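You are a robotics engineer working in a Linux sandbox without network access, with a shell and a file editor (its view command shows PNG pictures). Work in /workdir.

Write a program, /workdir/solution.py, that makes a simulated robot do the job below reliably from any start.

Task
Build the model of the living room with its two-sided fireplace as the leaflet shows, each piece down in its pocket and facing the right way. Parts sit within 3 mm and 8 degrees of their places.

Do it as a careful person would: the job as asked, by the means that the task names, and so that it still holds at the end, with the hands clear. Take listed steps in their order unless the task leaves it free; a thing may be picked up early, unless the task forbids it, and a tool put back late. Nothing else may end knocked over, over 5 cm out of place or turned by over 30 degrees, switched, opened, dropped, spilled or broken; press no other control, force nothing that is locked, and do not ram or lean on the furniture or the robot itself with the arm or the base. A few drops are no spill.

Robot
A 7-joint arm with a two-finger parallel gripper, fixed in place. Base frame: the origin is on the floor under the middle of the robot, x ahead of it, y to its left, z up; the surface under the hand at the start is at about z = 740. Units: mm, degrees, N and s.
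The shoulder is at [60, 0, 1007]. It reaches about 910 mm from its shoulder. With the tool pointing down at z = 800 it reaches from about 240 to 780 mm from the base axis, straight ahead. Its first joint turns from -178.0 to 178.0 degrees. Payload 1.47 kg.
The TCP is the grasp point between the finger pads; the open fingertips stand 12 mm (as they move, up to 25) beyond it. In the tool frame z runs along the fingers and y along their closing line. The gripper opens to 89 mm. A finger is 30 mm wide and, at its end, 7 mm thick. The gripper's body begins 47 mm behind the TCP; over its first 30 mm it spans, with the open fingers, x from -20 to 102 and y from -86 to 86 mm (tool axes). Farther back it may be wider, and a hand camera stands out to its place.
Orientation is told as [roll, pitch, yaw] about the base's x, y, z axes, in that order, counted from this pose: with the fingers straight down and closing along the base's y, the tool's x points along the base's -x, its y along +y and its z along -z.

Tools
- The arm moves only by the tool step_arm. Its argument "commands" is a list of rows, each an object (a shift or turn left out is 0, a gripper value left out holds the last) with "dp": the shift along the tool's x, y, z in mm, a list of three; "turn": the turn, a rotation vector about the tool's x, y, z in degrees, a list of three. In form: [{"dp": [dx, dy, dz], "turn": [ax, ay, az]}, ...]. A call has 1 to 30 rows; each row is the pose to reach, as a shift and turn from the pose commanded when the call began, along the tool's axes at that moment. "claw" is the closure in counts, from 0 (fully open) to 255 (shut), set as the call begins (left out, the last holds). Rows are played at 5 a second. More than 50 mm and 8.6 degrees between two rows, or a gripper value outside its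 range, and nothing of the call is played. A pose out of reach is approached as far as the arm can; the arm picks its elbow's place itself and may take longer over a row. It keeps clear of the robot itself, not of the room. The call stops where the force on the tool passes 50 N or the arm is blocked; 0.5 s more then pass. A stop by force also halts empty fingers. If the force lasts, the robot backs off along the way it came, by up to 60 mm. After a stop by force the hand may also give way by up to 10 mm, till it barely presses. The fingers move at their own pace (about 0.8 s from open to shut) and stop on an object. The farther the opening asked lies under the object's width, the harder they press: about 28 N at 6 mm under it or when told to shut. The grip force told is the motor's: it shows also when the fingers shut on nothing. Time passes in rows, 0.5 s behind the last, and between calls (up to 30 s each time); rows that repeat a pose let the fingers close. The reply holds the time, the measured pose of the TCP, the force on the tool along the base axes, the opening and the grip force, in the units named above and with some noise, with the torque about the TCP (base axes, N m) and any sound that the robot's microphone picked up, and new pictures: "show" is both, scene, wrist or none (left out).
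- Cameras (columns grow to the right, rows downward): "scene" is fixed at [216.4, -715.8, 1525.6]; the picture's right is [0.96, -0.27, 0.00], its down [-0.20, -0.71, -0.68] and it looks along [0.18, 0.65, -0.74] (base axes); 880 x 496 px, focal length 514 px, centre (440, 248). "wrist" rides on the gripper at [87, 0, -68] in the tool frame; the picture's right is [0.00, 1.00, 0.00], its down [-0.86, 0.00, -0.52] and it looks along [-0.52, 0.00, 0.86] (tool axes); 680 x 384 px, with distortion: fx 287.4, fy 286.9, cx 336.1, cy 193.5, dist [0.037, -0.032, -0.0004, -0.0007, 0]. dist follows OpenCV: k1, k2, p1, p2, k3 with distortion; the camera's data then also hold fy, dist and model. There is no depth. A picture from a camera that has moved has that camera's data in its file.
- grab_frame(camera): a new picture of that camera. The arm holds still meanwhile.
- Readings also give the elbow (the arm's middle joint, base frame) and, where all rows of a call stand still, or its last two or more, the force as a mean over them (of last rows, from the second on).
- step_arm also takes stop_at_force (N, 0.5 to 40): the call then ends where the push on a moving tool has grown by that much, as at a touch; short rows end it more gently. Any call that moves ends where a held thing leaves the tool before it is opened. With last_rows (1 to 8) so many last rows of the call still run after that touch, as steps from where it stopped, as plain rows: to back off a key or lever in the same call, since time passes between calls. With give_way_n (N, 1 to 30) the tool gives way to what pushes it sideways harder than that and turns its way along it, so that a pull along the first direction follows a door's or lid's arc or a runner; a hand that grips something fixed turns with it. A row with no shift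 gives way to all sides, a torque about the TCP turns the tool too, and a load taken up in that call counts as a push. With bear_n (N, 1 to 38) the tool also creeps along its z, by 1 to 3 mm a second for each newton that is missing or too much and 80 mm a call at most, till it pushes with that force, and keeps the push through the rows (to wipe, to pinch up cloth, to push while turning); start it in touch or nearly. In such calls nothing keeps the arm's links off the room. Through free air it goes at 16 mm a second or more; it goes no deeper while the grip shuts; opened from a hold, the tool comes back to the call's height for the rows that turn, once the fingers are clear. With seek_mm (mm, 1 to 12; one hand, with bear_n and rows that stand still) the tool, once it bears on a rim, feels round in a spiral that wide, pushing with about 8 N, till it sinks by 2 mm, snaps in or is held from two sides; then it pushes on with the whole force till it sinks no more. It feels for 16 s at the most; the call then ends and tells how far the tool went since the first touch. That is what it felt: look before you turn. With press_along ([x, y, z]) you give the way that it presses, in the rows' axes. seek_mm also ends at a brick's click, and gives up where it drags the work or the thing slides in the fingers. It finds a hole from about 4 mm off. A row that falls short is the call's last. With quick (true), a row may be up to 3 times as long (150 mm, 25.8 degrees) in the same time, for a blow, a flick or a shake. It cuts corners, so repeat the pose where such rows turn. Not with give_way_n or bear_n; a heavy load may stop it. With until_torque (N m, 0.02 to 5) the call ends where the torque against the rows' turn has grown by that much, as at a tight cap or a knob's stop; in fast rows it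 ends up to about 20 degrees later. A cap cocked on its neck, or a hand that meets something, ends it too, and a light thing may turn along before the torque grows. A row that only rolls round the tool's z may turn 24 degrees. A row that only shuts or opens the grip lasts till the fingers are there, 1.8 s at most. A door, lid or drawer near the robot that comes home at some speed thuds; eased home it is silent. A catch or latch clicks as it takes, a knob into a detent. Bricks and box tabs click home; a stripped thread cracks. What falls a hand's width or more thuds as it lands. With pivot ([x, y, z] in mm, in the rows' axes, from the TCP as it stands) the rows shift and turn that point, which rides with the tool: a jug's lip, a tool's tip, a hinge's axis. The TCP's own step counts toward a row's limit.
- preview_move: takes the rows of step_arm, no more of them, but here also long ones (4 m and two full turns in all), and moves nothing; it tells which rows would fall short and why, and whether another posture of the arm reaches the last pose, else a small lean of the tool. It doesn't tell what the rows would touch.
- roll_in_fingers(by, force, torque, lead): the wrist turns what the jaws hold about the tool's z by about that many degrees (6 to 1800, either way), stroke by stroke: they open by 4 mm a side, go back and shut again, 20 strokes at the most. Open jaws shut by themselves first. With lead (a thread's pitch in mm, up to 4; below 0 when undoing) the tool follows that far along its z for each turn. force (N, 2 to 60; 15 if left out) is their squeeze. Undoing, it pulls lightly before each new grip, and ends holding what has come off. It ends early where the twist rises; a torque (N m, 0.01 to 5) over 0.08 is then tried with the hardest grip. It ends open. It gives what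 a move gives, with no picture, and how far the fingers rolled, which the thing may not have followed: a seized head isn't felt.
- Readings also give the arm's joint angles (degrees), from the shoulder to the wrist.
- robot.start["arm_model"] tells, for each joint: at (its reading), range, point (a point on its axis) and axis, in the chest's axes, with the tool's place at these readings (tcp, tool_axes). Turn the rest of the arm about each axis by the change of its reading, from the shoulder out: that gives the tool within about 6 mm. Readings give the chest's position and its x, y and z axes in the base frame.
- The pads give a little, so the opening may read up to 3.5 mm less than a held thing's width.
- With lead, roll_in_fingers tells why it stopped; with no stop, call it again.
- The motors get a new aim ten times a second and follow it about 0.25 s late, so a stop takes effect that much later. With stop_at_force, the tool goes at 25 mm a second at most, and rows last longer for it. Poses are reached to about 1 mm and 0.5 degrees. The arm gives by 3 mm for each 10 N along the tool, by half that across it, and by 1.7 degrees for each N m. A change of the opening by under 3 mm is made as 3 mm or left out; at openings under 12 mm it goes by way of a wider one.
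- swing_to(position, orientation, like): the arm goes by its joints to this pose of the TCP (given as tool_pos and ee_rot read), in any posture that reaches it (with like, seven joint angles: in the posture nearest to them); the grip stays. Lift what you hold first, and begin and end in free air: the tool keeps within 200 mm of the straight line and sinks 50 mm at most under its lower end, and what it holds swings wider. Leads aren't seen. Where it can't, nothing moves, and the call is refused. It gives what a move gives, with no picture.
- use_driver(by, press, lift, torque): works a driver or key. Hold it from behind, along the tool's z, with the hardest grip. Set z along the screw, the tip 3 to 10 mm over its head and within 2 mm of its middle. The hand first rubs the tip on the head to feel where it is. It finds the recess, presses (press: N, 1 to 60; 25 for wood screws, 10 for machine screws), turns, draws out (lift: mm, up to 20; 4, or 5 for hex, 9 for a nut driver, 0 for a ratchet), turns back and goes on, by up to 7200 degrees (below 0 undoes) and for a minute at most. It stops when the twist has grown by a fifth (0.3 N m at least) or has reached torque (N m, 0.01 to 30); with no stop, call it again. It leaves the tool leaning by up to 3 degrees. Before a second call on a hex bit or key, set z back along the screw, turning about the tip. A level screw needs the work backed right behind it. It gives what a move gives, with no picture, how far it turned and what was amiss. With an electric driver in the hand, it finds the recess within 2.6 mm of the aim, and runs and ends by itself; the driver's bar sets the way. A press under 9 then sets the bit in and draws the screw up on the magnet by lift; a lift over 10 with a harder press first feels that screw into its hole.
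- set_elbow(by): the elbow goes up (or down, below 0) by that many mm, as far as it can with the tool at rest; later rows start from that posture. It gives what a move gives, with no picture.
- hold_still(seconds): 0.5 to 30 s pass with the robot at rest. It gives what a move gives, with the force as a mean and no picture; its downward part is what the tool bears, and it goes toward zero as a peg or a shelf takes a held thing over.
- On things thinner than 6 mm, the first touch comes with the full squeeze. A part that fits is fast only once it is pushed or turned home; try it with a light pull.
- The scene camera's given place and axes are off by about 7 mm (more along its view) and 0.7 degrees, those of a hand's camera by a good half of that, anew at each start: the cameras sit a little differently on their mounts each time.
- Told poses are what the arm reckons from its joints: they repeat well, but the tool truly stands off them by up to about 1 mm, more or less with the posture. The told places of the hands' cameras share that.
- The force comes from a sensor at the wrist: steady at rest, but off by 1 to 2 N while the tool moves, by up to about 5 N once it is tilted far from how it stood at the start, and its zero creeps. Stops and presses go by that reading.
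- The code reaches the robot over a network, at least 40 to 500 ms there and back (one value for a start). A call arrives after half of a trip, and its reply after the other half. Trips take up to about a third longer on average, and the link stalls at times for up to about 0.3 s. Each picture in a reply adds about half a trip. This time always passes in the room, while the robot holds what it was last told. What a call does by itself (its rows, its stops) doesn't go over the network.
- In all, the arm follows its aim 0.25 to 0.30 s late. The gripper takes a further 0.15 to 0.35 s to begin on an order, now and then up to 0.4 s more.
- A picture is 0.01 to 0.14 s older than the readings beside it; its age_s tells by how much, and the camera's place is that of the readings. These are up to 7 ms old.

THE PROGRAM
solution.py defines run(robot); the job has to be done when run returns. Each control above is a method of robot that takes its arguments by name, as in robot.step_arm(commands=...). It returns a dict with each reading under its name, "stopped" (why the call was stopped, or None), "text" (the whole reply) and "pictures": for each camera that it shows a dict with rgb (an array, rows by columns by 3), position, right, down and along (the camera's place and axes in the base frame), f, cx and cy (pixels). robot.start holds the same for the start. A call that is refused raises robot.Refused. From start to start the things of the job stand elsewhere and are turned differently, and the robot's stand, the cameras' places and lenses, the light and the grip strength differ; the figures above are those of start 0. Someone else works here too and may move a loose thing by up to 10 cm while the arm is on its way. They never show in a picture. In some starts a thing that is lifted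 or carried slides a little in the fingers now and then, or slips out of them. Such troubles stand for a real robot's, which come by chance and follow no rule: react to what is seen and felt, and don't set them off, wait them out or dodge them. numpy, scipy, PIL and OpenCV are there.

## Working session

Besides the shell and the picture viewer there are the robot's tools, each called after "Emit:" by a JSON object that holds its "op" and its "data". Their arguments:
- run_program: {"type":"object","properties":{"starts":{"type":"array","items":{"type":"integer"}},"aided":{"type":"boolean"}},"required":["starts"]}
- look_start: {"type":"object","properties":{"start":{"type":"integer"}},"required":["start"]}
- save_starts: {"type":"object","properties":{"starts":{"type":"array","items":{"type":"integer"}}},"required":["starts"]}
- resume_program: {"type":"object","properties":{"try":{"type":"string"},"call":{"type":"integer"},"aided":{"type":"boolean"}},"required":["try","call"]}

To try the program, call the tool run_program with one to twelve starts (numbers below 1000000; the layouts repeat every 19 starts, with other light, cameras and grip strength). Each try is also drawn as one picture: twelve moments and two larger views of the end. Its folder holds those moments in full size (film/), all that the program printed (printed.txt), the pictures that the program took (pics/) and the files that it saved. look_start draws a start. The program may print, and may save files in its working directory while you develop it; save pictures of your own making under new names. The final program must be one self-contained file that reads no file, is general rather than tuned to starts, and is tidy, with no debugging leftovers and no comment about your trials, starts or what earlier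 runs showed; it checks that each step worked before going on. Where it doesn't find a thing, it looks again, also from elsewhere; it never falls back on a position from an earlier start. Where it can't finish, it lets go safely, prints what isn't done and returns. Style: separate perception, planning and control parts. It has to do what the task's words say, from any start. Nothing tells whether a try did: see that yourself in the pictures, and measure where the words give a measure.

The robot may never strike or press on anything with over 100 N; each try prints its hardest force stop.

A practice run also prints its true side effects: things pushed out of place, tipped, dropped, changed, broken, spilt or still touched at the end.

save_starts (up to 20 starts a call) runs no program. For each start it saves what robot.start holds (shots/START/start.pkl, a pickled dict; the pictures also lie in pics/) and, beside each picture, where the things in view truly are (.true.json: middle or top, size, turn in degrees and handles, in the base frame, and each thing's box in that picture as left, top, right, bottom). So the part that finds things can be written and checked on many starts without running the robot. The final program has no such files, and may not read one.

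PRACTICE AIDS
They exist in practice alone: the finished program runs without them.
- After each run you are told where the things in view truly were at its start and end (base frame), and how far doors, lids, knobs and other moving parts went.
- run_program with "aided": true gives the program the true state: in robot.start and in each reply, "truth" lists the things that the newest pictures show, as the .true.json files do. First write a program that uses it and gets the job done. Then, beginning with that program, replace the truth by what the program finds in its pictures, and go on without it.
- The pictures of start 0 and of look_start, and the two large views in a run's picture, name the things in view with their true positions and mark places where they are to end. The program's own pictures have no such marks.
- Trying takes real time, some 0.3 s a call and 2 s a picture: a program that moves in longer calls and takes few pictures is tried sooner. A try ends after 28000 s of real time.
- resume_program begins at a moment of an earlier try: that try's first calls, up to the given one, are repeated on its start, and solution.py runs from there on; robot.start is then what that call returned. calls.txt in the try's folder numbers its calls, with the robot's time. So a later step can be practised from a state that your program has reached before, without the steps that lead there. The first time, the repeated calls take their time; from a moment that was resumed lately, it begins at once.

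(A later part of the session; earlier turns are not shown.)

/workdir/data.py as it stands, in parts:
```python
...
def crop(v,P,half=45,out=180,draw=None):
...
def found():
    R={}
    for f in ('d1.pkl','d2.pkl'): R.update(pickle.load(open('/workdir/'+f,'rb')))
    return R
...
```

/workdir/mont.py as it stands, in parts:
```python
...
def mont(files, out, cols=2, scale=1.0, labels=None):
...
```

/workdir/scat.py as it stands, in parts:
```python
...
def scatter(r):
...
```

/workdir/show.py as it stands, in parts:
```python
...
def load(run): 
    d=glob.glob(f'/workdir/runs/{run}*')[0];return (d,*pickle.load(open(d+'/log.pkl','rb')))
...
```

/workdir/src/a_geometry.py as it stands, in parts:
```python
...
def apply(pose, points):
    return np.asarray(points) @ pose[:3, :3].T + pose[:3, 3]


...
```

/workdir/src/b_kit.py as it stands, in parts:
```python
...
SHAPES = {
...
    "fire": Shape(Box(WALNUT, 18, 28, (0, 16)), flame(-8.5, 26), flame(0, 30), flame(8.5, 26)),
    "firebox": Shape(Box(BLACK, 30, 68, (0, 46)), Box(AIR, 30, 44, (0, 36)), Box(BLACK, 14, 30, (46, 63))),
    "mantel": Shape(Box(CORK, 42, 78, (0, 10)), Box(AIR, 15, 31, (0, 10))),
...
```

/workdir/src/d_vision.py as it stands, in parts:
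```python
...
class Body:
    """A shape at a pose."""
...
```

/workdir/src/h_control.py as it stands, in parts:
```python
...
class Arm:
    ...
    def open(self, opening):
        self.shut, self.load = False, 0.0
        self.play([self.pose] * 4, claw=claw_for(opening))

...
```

```bash
cd /workdir && export OMP_NUM_THREADS=1 OPENBLAS_NUM_THREADS=1 && echo "  import resource;print('MB',resource.getrusage(0).ru_maxrss//1024)" >> scat.py && python3 scat.py 016_start0 016_start5 016_start9
```

```text
== 016_start0
  U TAKEN ottoman 0.44>0.78 d1 tilt 89/90  10s
  U TAKEN chimney 0.34>0.89 d1 tilt 69/69  11s
  U TAKEN mantel 0.72>0.72 d1 tilt 0/0  15s
  U TAKEN ottoman 0.42>0.67 d1 tilt 88/90  17s
  U - vase 0.42>0.47 d999 tilt 59/0  20s
  U TAKEN seat 0.37>0.70 d0 tilt 90/90  21s
  U - coffee table 0.29>0.33 d470 tilt 109/92  22s
  U TAKEN vase 0.42>0.53 d999 tilt 39/0  26s
  U - coffee table 0.34>0.35 d465 tilt 21/92  26s
  T TAKEN armchair 0.73>0.74 d1 tilt 148/148  39s
  T TAKEN coffee table 0.60>0.63 d1 tilt 92/92  40s
  T TAKEN television 0.55>0.55 d1 tilt 95/96  40s
  T TAKEN pedestal 0.71>0.70 d1 tilt 180/180  52s
  T TAKEN plant 0.63>0.62 d999 tilt 86/0  52s
  T TAKEN fire 0.59>0.59 d1 tilt 88/90  56s
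  T TAKEN lamp 0.70>0.70 d999 tilt 68/0  62s
missing []
== 016_start5
  U TAKEN plant 0.69>0.69 d999 tilt 0/0  4s
  U TAKEN chimney 0.27>0.73 d1 tilt 90/90  4s
  U TAKEN coffee table 0.86>0.86 d0 tilt 13/13  9s
  U TAKEN ottoman 0.63>0.72 d1 tilt 180/180  11s
  U TAKEN ottoman 0.41>0.72 d1 tilt 89/90  13s
  U - armchair 0.31>0.31 d13 tilt 4/90  13s
  U - armchair 0.27>0.26 d13 tilt 7/90  14s
  U TAKEN mantel 0.64>0.64 d1 tilt 0/0  17s
  U TAKEN vase 0.32>0.56 d999 tilt 79/0  19s
  U - seat 0.24>0.24 d8 tilt 4/90  20s
  T TAKEN seat 0.62>0.62 d1 tilt 90/90  30s
  T - armchair 0.32>0.37 d340 tilt 142/0  31s
  T - armchair 0.30>0.33 d346 tilt 152/0  31s
  T - armchair 0.29>0.31 d342 tilt 158/0  31s
  T - television 0.28>0.28 d3 tilt 43/46  32s
  T - armchair 0.32>0.35 d343 tilt 155/0  42s
  T - armchair 0.31>0.32 d342 tilt 148/0  42s
  T - television 0.28>0.33 d2 tilt 44/46  43s
  T TAKEN armchair 0.70>0.70 d1 tilt 90/90  51s
  T TAKEN lamp 0.66>0.67 d999 tilt 78/0  64s
  T - fire 0.25>0.28 d9 tilt 76/90  64s
missing [('fire', [[-103.0, -51.0, 29.0]]), ('television', [[-177.0, -41.0, 22.0]]), ('pedestal', [[-61.0, -9.0, 32.0]])]
== 016_start9
  U TAKEN ottoman 0.83>0.82 d4 tilt 179/0  6s
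  U TAKEN seat 0.73>0.73 d1 tilt 0/0  7s
  U TAKEN mantel 0.64>0.64 d0 tilt 15/166  7s
  U - coffee table 0.25>0.32 d843 tilt 166/180  8s
  U TAKEN lamp 0.73>0.73 d999 tilt 0/0  12s
  U TAKEN ottoman 0.47>0.82 d1 tilt 89/90  14s
  U - armchair 0.30>0.30 d8 tilt 8/111  15s
  U - chimney 0.31>0.39 d999 tilt 112/0  18s
  T TAKEN television 0.44>0.43 d1 tilt 113/111  29s
  T - armchair 0.35>0.35 d343 tilt 139/0  29s
  T - armchair 0.31>0.32 d346 tilt 149/0  29s
  T - chimney 0.31>0.34 d999 tilt 86/0  30s
  T - armchair 0.35>0.35 d343 tilt 142/0  40s
  T - armchair 0.35>0.38 d344 tilt 107/0  40s
  T TAKEN armchair 0.32>0.41 d347 tilt 78/0  41s
  T TAKEN plant 0.63>0.62 d999 tilt 91/0  56s
  T TAKEN pedestal 0.57>0.58 d1 tilt 81/82  56s
missing [('fire', [[-900.0, -260.0, -725.0]]), ('chimney', [[-327.0, -433.0, -724.0]]), ('coffee table', [[175.0, -26.0, -728.0]]), ('vase', [])]
MB 2850
```

```bash
cd /workdir && export OMP_NUM_THREADS=1 OPENBLAS_NUM_THREADS=1 && cat > t.py <<'E'
from scat import *
ims=[]
for r,kinds in (('016_start5',('fire','television','ottoman')),('016_start9',('armchair','television','ottoman')),('016_start0',('vase',))):
    W,seen,T=scatter(r);F=[Body(SHAPES[k],q,k) for k,q in pickle.load(open(f'runs/{r}/found.pkl','rb'))]
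    for kind in kinds:
        c=[c for k,c,t in T if k==kind and (t>5 if kind!='ottoman' else t in(0,180))] or [b.middle for b in F if b.kind==kind];c=c[0]
        V=min(seen.items(),key=lambda kv:np.linalg.norm(apply(W.table,[*kv[0],0])-c))[1]
        ims+=[crop(v,c,SHAPES[kind].radius*1.25,200,[(b,(255,255,0)) for b in F if b.kind==kind]) for v in V[:7]]
mont(ims,'v/a.png',7)
E
python3 t.py
```

```text
(no output)
```

View /workdir/v/a.png

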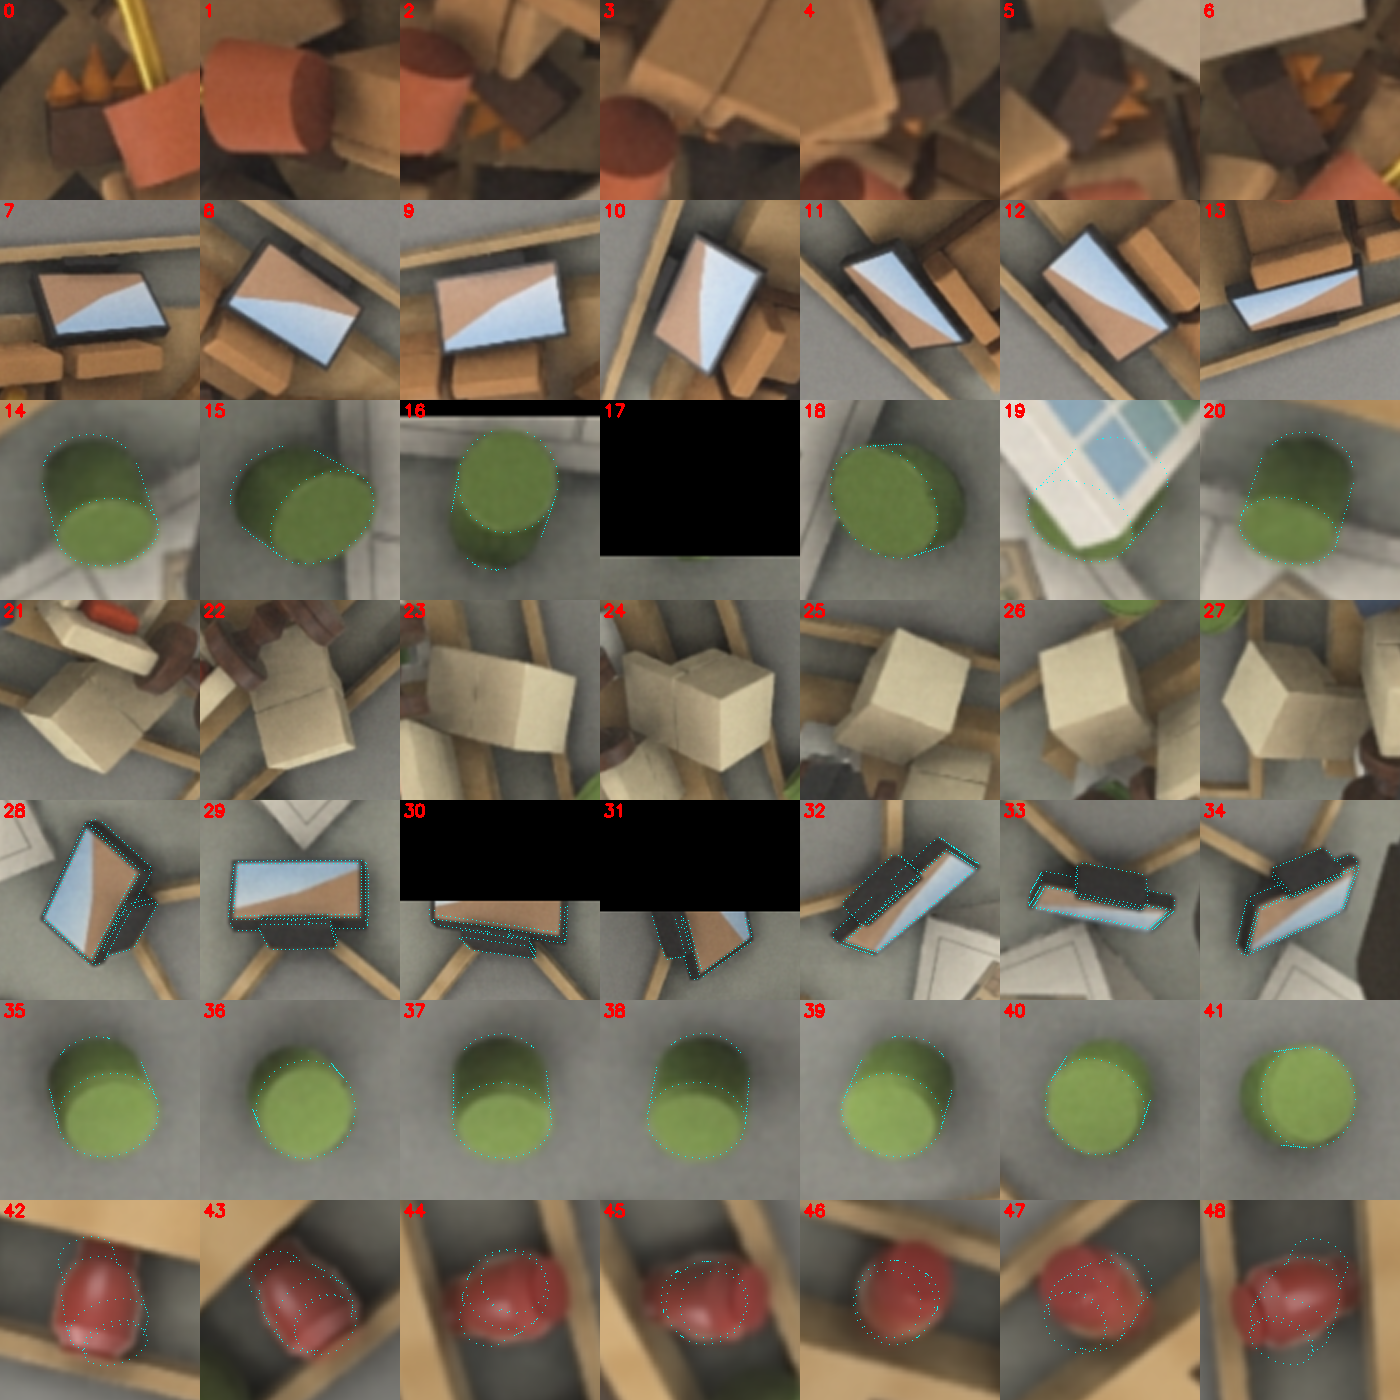

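```bash
cd /workdir && ls && wc -l src/*.py && cat src/a_geometry.py src/b_kit.py
```

```text
base0.py
brief.py
build.py
cal.pkl
closeup.py
crops.py
d1.pkl
d2.pkl
data.py
det.py
dev
dimfit.py
ed.py
geo.py
he0.pkl
held_test.py
items.pkl
lathefit.py
lib.py
mont.py
o1
o2
pics
plan_test.py
platefit.py
plates.pkl
runs
scat.py
shots
show.py
solution.py
src
src_v1
start0
stock.py
t.py
t2.py
topmap.py
v
   349 src/a_geometry.py
   105 src/b_kit.py
    97 src/c_robot.py
   304 src/d_vision.py
   413 src/e_finding.py
   187 src/f_planning.py
   212 src/g_grasping.py
   452 src/h_control.py
  2119 total
import copy
import itertools
from collections import Counter
from contextlib import suppress
from dataclasses import dataclass, field
from functools import cache, cached_property
from operator import itemgetter

import cv2
import numpy as np
from scipy import ndimage
from scipy.spatial import ConvexHull, cKDTree
from scipy.spatial.transform import Rotation

# ======================================================================================
# Geometry: poses are 4 x 4 matrices, lengths are in mm and angles in degrees
# ======================================================================================

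UP = np.array([0.0, 0.0, 1.0])


def unit(v):
    v = np.asarray(v, float)
    return v / np.maximum(np.linalg.norm(v, axis=-1, keepdims=True), 1e-12)


def dot(a, b):
    return np.einsum("...i,...i->...", a, b)


def turn(vector):
    return Rotation.from_rotvec(vector, degrees=True).as_matrix()


def turn_vector(matrix):
    return Rotation.from_matrix(matrix).as_rotvec(degrees=True)


def make_pose(position=(0, 0, 0), rotation=np.eye(3)):
    pose = np.eye(4)
    pose[:3, :3], pose[:3, 3] = rotation, position
    return pose


def flat_pose(x, y, z, yaw=0.0):
    return make_pose((x, y, z), turn(UP * yaw))


def inverse(pose):
    return np.linalg.inv(pose)


def apply(pose, points):
    return np.asarray(points) @ pose[:3, :3].T + pose[:3, 3]


def shifted(pose, by):
    return make_pose(pose[:3, 3] + by, pose[:3, :3])


def nudged(pose, twist):
    """The pose shifted by twist[:3] and turned about its own origin by twist[3:], in outer axes."""
    return make_pose(pose[:3, 3] + twist[:3], turn(twist[3:]) @ pose[:3, :3])


def twist_between(start, end):
    return np.r_[end[:3, 3] - start[:3, 3], turn_vector(end[:3, :3] @ start[:3, :3].T)]


def heading(vector):
    return np.degrees(np.arctan2(vector[1], vector[0]))


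def direction(angle):
    return np.array([np.cos(np.radians(angle)), np.sin(np.radians(angle)), 0.0])


def wrap(angle, period=360.0):
    return (angle + period / 2) % period - period / 2


def angle_between(a, b):
    return np.degrees(np.arccos(np.clip(dot(unit(a), unit(b)), -1, 1)))


def spread(low, high, step):
    """The middles of equal cells, about one step long, that fill the interval."""
    count = max(1, round((high - low) / step))
    return low + (np.arange(count) + 0.5) * (high - low) / count


def lattice(*axes):
    return np.stack(np.meshgrid(*axes, indexing="ij"), -1).reshape(-1, len(axes)).astype(float)


def thinned(points, step):
    """The indices of one point for each cell of that size."""
    return np.unique(np.floor(points / step + 0.37), axis=0, return_index=True)[1]


def scattered(points, count):
    """The indices of so many of the points, as far from each other as can be."""
    chosen, distances = [0], np.inf
    while len(chosen) < min(count, len(points)):
        distances = np.minimum(distances, np.linalg.norm(points - points[chosen[-1]], axis=1))
        chosen.append(distances.argmax())
    return chosen


class Box:
    """A block of one material; a block of AIR is a recess in the solids listed before it."""

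    def __init__(self, material, x, y, z, bevel=0.0):
        spans = [(-s / 2, s / 2) if np.isscalar(s) else s for s in (x, y, z)]
        self.material, self.bevel = material, bevel
        self.low, self.high = np.array(spans, float).T

    def contains(self, points):
        return np.all((points > self.low) & (points < self.high), -1)

    def creases(self, step):
        """Points along the edges, with the edges' directions."""
        for axis in range(3):
            axes = [(self.low[i], self.high[i]) for i in range(3)]
            if self.high[axis] - self.low[axis] > 3:
                axes[axis] = spread(self.low[axis] + 1, self.high[axis] - 1, step)
                points = lattice(*axes)
                yield points, np.tile(np.eye(3)[axis], (len(points), 1))

    def faces(self, step):
        """Points on the faces, with their outward normals and the area each stands for."""
        for axis, side in itertools.product(range(3), (-1, 1)):
            axes = [spread(self.low[i], self.high[i], step) for i in range(3)]
            axes[axis] = [self.high[axis] if side > 0 else self.low[axis]]
            points = lattice(*axes)
            area = np.prod(np.delete(self.high - self.low, axis)) / len(points)
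            yield points, np.tile(side * np.eye(3)[axis], (len(points), 1)), area


class Lathe:
    """A turned solid about an upright axis, given as (radius, height) from the bottom up."""

    bevel = 0.0

    def __init__(self, material, profile, at=(0.0, 0.0)):
        self.material, self.profile, self.centre = material, np.array(profile, float), np.r_[at, 0.0]
        radius = self.profile[:, 0].max()
        self.low = self.centre + [-radius, -radius, self.profile[0, 1]]
        self.high = self.centre + [radius, radius, self.profile[-1, 1]]

    def contains(self, points):
        p = points - self.centre
        limit = np.interp(p[..., 2], self.profile[:, 1], self.profile[:, 0], left=-1, right=-1)
        return np.hypot(p[..., 0], p[..., 1]) < limit

    def ring(self, radius, height, step):
        angles = spread(0, 2 * np.pi, min(step / max(radius, 0.1), 1.0))
        outward = np.c_[np.cos(angles), np.sin(angles), np.zeros(len(angles))]
        return self.centre + radius * outward + UP * height, outward

    def creases(self, step):
        for radius, height in self.profile[self.profile[:, 0] > 1.5]:
            points, outward = self.ring(radius, height, step)
            yield points, np.cross(UP, outward)

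    def outline(self, step):
        """Rows of radius, height, the normal's radial and upward parts, and length, along the profile."""
        line = np.vstack([(0, self.low[2]), self.profile, (0, self.high[2])])
        rows = []
        for a, b in zip(line[:-1], line[1:]):
            length, slope = np.linalg.norm(b - a), unit(b - a)
            places = spread(0, length, step) if length > 0 else []
            rows += [(*(a + slope * s), slope[1], -slope[0], length / len(places)) for s in places]
        return np.array(rows)

    def faces(self, step):
        for radius, height, radial, upward, length in self.outline(step):
            points, outward = self.ring(radius, height, step)
            yield points, radial * outward + upward * UP, 2 * np.pi * radius * length / len(points)

    @cached_property
    def flanks(self):
        rows = self.outline(1.5)
        return rows[rows[:, 2] > 0.2]

    def limbs(self, eye):
        """Where the curved surface turns away from the eye: points, directions and normals."""
        radius, height, radial, upward, _ = self.flanks.T
        eye = eye - self.centre
        cosine = (radius - upward * (eye[2] - height) / radial) / max(np.hypot(eye[0], eye[1]), 1e-6)
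        rows = np.tile(np.flatnonzero(np.abs(cosine) < 0.97), 2)
        angle = np.arctan2(eye[1], eye[0]) + np.arccos(cosine[rows]) * np.repeat([1, -1], len(rows) // 2)
        outward = np.c_[np.cos(angle), np.sin(angle), np.zeros(len(angle))]
        points = self.centre + radius[rows, None] * outward + height[rows, None] * UP
        along = radial[rows, None] * UP - upward[rows, None] * outward
        return points, along, radial[rows, None] * outward + upward[rows, None] * UP


class Samples(dict):
    """Named arrays of one length."""

    __getattr__ = dict.__getitem__

    @property
    def count(self):
        return len(next(iter(self.values())))

    def where(self, which):
        return Samples({name: values[which] for name, values in self.items()})

    @staticmethod
    def joined(parts):
        return Samples({name: np.concatenate([part[name] for part in parts]) for name in parts[0]})


class Shape:
    """A body made of solids, with the samples by which it is found in pictures and kept clear of."""

    def __init__(self, *solids, step=2.0):
        self.solids, self.step = solids, step
        self.low = np.min([s.low for s in solids if s.material != AIR], 0)
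        self.high = np.max([s.high for s in solids if s.material != AIR], 0)
        self.middle = (self.low + self.high) / 2
        self.radius = np.linalg.norm(self.high - self.middle)

    def material_at(self, points):
        material = np.zeros(points.shape[:-1], int)
        for solid in self.solids:
            material[solid.contains(points)] = solid.material
        return material

    @cached_property
    def skin(self):
        parts = []
        for solid in self.solids:
            for points, normals, area in solid.faces(1.5 * self.step):
                normals = -normals if solid.material == AIR else normals
                material = self.material_at(points - 0.05 * normals)
                bare = (self.material_at(points + 0.05 * normals) == AIR) & (material != AIR)
                bare &= (material == solid.material) | (solid.material == AIR)
                parts.append(Samples(point=points, normal=normals, material=material,
                                     area=np.full(len(points), area)).where(bare))
        return Samples.joined(parts)

    @cached_property
    def edges(self):
        """Points on the body's edges, each with the normals, widths and materials of the two faces there."""
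        parts = [Samples(point=p, along=t, bevel=np.full(len(p), s.bevel))
                 for s in self.solids for p, t in s.creases(self.step)]
        edges = Samples.joined(parts)
        first = unit(np.cross(edges.along, np.where(np.abs(edges.along[:, 2:]) > 0.9, [1.0, 0, 0], UP)))
        second = np.cross(edges.along, first)
        angles = spread(0, 2 * np.pi, 2 * np.pi / 48)
        ring = np.cos(angles)[:, None] * first[:, None] + np.sin(angles)[:, None] * second[:, None]
        empty = self.material_at(edges.point[:, None] + 0.2 * ring) == AIR
        outward = unit((ring * empty[..., None]).sum(1))
        bend = (np.pi * empty.mean(1) - np.pi / 2)[:, None, None]
        sideways = np.cross(edges.along, outward)[:, None] * np.array([1, -1])[:, None]
        normals = np.cos(bend) * outward[:, None] + np.sin(bend) * sideways
        runs = np.cos(bend) * sideways - np.sin(bend) * outward[:, None]
        walk = edges.point[:, None, None] + runs[:, :, None] * np.arange(0.5, 12, 0.5)[:, None]
        under = self.material_at(walk - 0.1 * normals[:, :, None])
        same = (under == under[..., :1]) & (self.material_at(walk + 0.3 * normals[:, :, None]) == AIR)
        edges.update(point=edges.point - 0.4 * (edges.bevel * (bend[:, 0, 0] > 0.1))[:, None] * outward,
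                     outward=outward, bend=np.degrees(2 * bend[:, 0, 0]), normals=normals,
                     spans=runs * 0.5 * (1 + np.cumprod(same, -1).sum(-1))[..., None], materials=under[..., 0])
        real = empty.any(1) & ~empty.all(1)
        real &= (np.abs(edges.bend) > 25) | (edges.materials[:, 0] != edges.materials[:, 1])
        edges = edges.where(real)
        twins = cKDTree(np.c_[edges.point, 3 * np.abs(edges.along)]).query_pairs(0.5 * self.step, output_type="ndarray")
        return edges.where(~np.isin(np.arange(edges.count), twins[:, 1]))

    @cached_property
    def folds(self):
        """In how many ways the body looks the same when turned about its upright axis; 0 if it is round."""
        inside = self.skin.point - 0.3 * self.skin.normal
        alike = [np.mean(self.material_at(inside @ turn(UP * angle)) == self.material_at(inside)) > 0.96 for angle in (37, 180)]
        return 0 if alike[0] else 2 if alike[1] else 1

    @cached_property
    def centre_of_mass(self):
        return np.argwhere(self.core).mean(0) + 0.5 + self.low

    @cached_property
    def rests(self):
        """The poses in which the body lies still on level ground under its middle, the upright one first."""
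        corners = self.edges.point[ConvexHull(self.edges.point).vertices]
        span = np.arange(-24, 25)
        tips = lattice(span, span if self.folds else [0], [0])
        sides = {0: [(90, 0, 0)], 2: [(90, 0, 0), (0, 90, 0)], 1: [(90, 0, 0), (0, 90, 0), (-90, 0, 0), (0, -90, 0)]}
        rests = [np.eye(4)]
        for side in sides[self.folds] + [(180, 0, 0)]:
            rotations = turn(tips) @ turn(side)
            heights = (rotations[:, 2] @ (self.centre_of_mass - corners).T).max(1) + 0.004 * np.linalg.norm(tips, axis=1)
            dips = (ndimage.minimum_filter(heights.reshape(len(span), -1), 5).ravel() == heights) & (np.abs(tips).max(1) < 24)
            if dips.any():
                rotation = rotations[np.where(dips, heights, np.inf).argmin()]
                rests.append(make_pose(np.r_[-(rotation @ self.middle)[:2], -(corners @ rotation[2]).min()], rotation))
        return rests

    @cached_property
    def core(self):
        """Millimetre cells that lie well inside the body."""
        axes = [np.arange(a + 0.5, b + 0.5) for a, b in zip(self.low, self.high)]
        cells = lattice(*axes)
        inside = np.ones(len(cells), bool)
        for offset in 0.7 * np.vstack([np.eye(3), -np.eye(3)]):
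            inside[inside] = self.material_at(cells[inside] + offset) != AIR
        return inside.reshape([len(a) for a in axes])

    @cached_property
    def filling(self):
        """Points all through the body."""
        return 2 * np.argwhere(self.core[1::2, 1::2, 1::2]) + 1.5 + self.low

    def hides(self, points, eye):
        """Which of the points, in the body's own axes, the body hides from the eye."""
        rays = unit(eye - points)
        rays[np.abs(rays) < 1e-9] = 1e-9
        a, b = (self.low - points) / rays, (self.high - points) / rays
        enter, leave = np.maximum(np.minimum(a, b).max(1), 0.5), np.maximum(a, b).min(1)
        hidden = leave > enter + 1
        if hidden.any():
            enter, depth = enter[hidden], (leave - enter)[hidden]
            steps = enter[:, None] + depth[:, None] * spread(0, 1, 2 / depth.max())
            cells = (points[hidden, None] + rays[hidden, None] * steps[..., None] - self.low).astype(int)
            cells = np.minimum(cells, np.array(self.core.shape) - 1)
            hidden[hidden] = self.core[cells[..., 0], cells[..., 1], cells[..., 2]].any(1)
        return hidden

    def contours(self, eye):
        """The edges and limbs that face the eye, with their kind and the faces that show beside them."""
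        edges = self.edges
        facing = dot(edges.normals, unit(eye - edges.point)[:, None]) > 0
        rim = (facing.sum(1) == 1) & (edges.bend > 0)
        parts = [Samples(point=edges.point, along=edges.along, outward=edges.outward, rim=rim, bend=edges.bend,
                         spans=edges.spans, facing=facing, materials=edges.materials).where(rim | facing.all(1))]
        for solid in self.solids:
            if isinstance(solid, Lathe) and solid.material != AIR:
                points, along, normals = solid.limbs(eye)
                n = len(points)
                parts.append(Samples(point=points, along=along, outward=normals, rim=np.ones(n, bool),
                                     bend=np.full(n, 90.0), spans=np.repeat(-solid.profile[:, 0].max() * normals[:, None], 2, 1),
                                     facing=np.tile([True, False], (n, 1)), materials=np.full((n, 2), solid.material)
                                     ).where(self.material_at(points + 0.2 * normals) == AIR))
        contours = Samples.joined(parts)
        return contours.where(~self.hides(contours.point + 0.3 * contours.outward, eye))


# ======================================================================================
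# The kit: each piece stands on its origin, and its front, if it has one, looks along -y
# ======================================================================================

(AIR, WOOD, POCKET, STONE, BLACK, CORK, TAUPE, TAN, WHITE, BIRCH, SCREEN, GREEN, CREAM, CUSHION, WALNUT,
 FLAME, RED, SHADE, BRASS, LEAF, NAVY, GLASS, LAWN, FELT) = range(24)


# How each material's upper faces look in the light that gives the plate its colour here.
PAINTS = {WOOD: [(190, 156, 110)], POCKET: [(93, 81, 73)], STONE: [(141, 135, 127)], BLACK: [(60, 60, 59)],
          CORK: [(172, 124, 77)], TAUPE: [(161, 142, 119)], TAN: [(180, 133, 88)], WHITE: [(215, 211, 203)],
          BIRCH: [(199, 164, 119)], SCREEN: [(165, 188, 212), (170, 134, 107), (185, 185, 190)], GREEN: [(130, 156, 84)],
          CREAM: [(200, 186, 155)], CUSHION: [(140, 66, 48)], WALNUT: [(89, 68, 57)], FLAME: [(205, 122, 52)],
          RED: [(165, 66, 58), (128, 70, 65)], SHADE: [(168, 91, 61)], BRASS: [(160, 122, 48)], LEAF: [(78, 108, 66)],
          NAVY: [(62, 69, 84)], GLASS: [(150, 178, 200), (130, 165, 130), (195, 205, 200)], LAWN: [(88, 112, 62)],
          FELT: [(125, 124, 121)]}


def flame(y, tip):
    return Lathe(FLAME, [(3.8, 16), (4.9, 19), (0.3, tip)], (0, y))


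SHAPES = {
    "hearth": Shape(Box(STONE, 44, 84, (0, 16)), Box(AIR, 19, 29, (12, 16)),
                    Box(AIR, 31, (21.5, 34.5), (12, 16)), Box(AIR, 31, (-34.5, -21.5), (12, 16))),
    "fire": Shape(Box(WALNUT, 18, 28, (0, 16)), flame(-8.5, 26), flame(0, 30), flame(8.5, 26)),
    "firebox": Shape(Box(BLACK, 30, 68, (0, 46)), Box(AIR, 30, 44, (0, 36)), Box(BLACK, 14, 30, (46, 63))),
    "mantel": Shape(Box(CORK, 42, 78, (0, 10)), Box(AIR, 15, 31, (0, 10))),
    "chimney": Shape(Box(TAUPE, 32, 64, (0, 46)), Box(AIR, 15, 31, (0, 8))),
    "corner": Shape(Box(TAN, 42, 42, (0, 20), 1), Box(TAN, 42, (11, 21), (20, 42), 1.5),
                    Box(TAN, (11, 21), (-21, 11), (20, 42), 1.5), Box(TAN, (-20.8, 11), (-20.8, 11), (20, 24), 2)),
    "seat": Shape(Box(TAN, 42, 42, (0, 20), 1), Box(TAN, 42, (11, 21), (20, 42), 1.5),
                  Box(TAN, 41.6, (-20.8, 11), (20, 24), 2)),
    "coffee table": Shape(Box(WHITE, 36, 52, (0, 8), 1), Box(WHITE, 26, 42, (8, 15)), Box(WHITE, 36, 52, (15, 24), 1)),
    "media unit": Shape(Box(WHITE, 104, 26, (0, 19)), Box(BIRCH, 104, 26, (19, 26)), Box(AIR, 33, 17, (22, 26))),
    "television": Shape(Box(BLACK, 33, 16, (0, 3)), Box(BLACK, 10, 5, (3, 8)), Box(BLACK, 64, 7, (8, 45)),
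                        Box(SCREEN, 60, (-3.5, -2), (10, 43))),
    "armchair": Shape(Box(CREAM, 36, 38, (0, 23)), Box(CREAM, 36, (10, 19), (23, 52), 1.5),
                      Box(CREAM, (12, 18), (-19, 10), (23, 34), 1.5), Box(CREAM, (-18, -12), (-19, 10), (23, 34), 1.5),
                      Box(CUSHION, 21, (3, 10), (23, 40), 2.5)),
    "ottoman": Shape(Lathe(GREEN, [(13.5, 0), (13.5, 21), (12, 24.2)])),
    "pedestal": Shape(Lathe(WALNUT, [(14, 0), (14, 7), (6, 8), (4, 14), (4, 31), (20, 31), (20, 40)]),
                      Lathe(AIR, [(8, 36), (8, 40)])),
    "vase": Shape(Lathe(RED, [(7.2, 0), (7.2, 6.3), (8.7, 9.3), (9.9, 16.5), (10.1, 22), (7.6, 26.3), (8, 28)])),
    "window": Shape(Box(WHITE, 104, 26, (0, 18)), Box(WHITE, 104, (3, 13), (18, 76)),
                    Box(LAWN, 103, (-12.7, 3), (18, 24), 1.5), Box(GLASS, 94, (3, 4), (32, 70))),
    "lamp": Shape(Lathe(BRASS, [(12.7, 0), (12.7, 7), (2.7, 8), (2.7, 54)]), Lathe(SHADE, [(13, 54), (11.4, 74)])),
    "plant": Shape(Lathe(NAVY, [(12, 0), (12, 23), (10, 24)]), Lathe(LEAF, [(8.5, 24), (12, 28.5), (13.3, 37), (9, 48.5), (0.5, 55)])),
}

TABLE_HEIGHT = 740.0  # roughly; the pictures tell it exactly
PLATE_SIZE = np.array([340.0, 250.0, 20.0])
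POCKET_DEPTH = 5.0
WORKPLACE_BOUNDS = np.array([(-600, -225), (600, 260)])  # the table's top round the plate's middle
BACK_OF_WORKPLACE = 170.0  # farther behind the plate's middle stand the leaflet, the wall and other things

# The pockets' middles and sizes, with x to the right and y upward as in the leaflet's view from above.
POCKETS = [((25, 0), (45, 85)), ((-138, -93), (43, 43)), ((-138, -46), (43, 43)), ((-91, -93), (43, 43)),
           ((-98, 98), (105, 27)), ((-66, -12), (37, 53)), ((138, 42), (39, 37)), ((138, -80), (39, 37)),
           ((104, 100), (105, 27)), ((82, 42), (28,)), ((82, -80), (28,)), ((132, -19), (29,)),
           ((-14, -96), (27,)), ((-4, 98), (25,))]


def pocket(material, middle, size, low, high):
    if len(size) == 1:
        return Lathe(material, [(size[0] / 2, low), (size[0] / 2, high)], middle)
    return Box(material, *[(m - s / 2, m + s / 2) for m, s in zip(middle, size)], (low, high))


PLATE = Shape(Box(WOOD, *PLATE_SIZE[:2], (-PLATE_SIZE[2], 0)),
              Box(POCKET, *(PLATE_SIZE[:2] - 8), (-POCKET_DEPTH - 2, -POCKET_DEPTH)),
              *[pocket(AIR, middle, size, -POCKET_DEPTH, 0) for middle, size in POCKETS], step=3.0)
TRAY_FLOOR = 5.0
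TRAY = Shape(Box(WOOD, 239.5, 329.5, (0, 10.5)), Box(FELT, 226.5, 316.5, (4, TRAY_FLOOR)),
             Box(AIR, 226.5, 316.5, (TRAY_FLOOR, 10.5)), step=3.0)


@dataclass(eq=False)
class Step:
    """A piece's place: on the plate or on an earlier step's piece, and how deep it goes in."""

    kind: str
    x: float = 0.0
    y: float = 0.0
    yaw: float = 0.0
    on: str = "plate"
    floor: float = -POCKET_DEPTH
    depth: float = POCKET_DEPTH

    @property
    def place(self):
        return flat_pose(self.x, self.y, self.floor, self.yaw)


LEAFLET = [
    Step("hearth", 25, 0), Step("fire", on="hearth", floor=12, depth=4), Step("firebox", on="hearth", floor=12, depth=4),
    Step("mantel", on="firebox", floor=46, depth=17), Step("chimney", on="firebox", floor=56, depth=7),
    Step("corner", -138, -93, 180), Step("seat", -138, -46, 90), Step("seat", -91, -93, 180),
    Step("media unit", -98, 98), Step("coffee table", -66, -12), Step("television", on="media unit", floor=22, depth=4),
    Step("armchair", 138, 42, -90), Step("armchair", 138, -80, -90), Step("ottoman", 82, 42), Step("ottoman", 82, -80),
    Step("pedestal", 132, -19), Step("vase", on="pedestal", floor=36, depth=4),
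    Step("window", 104, 100), Step("lamp", -14, -96), Step("plant", -4, 98),
]
```

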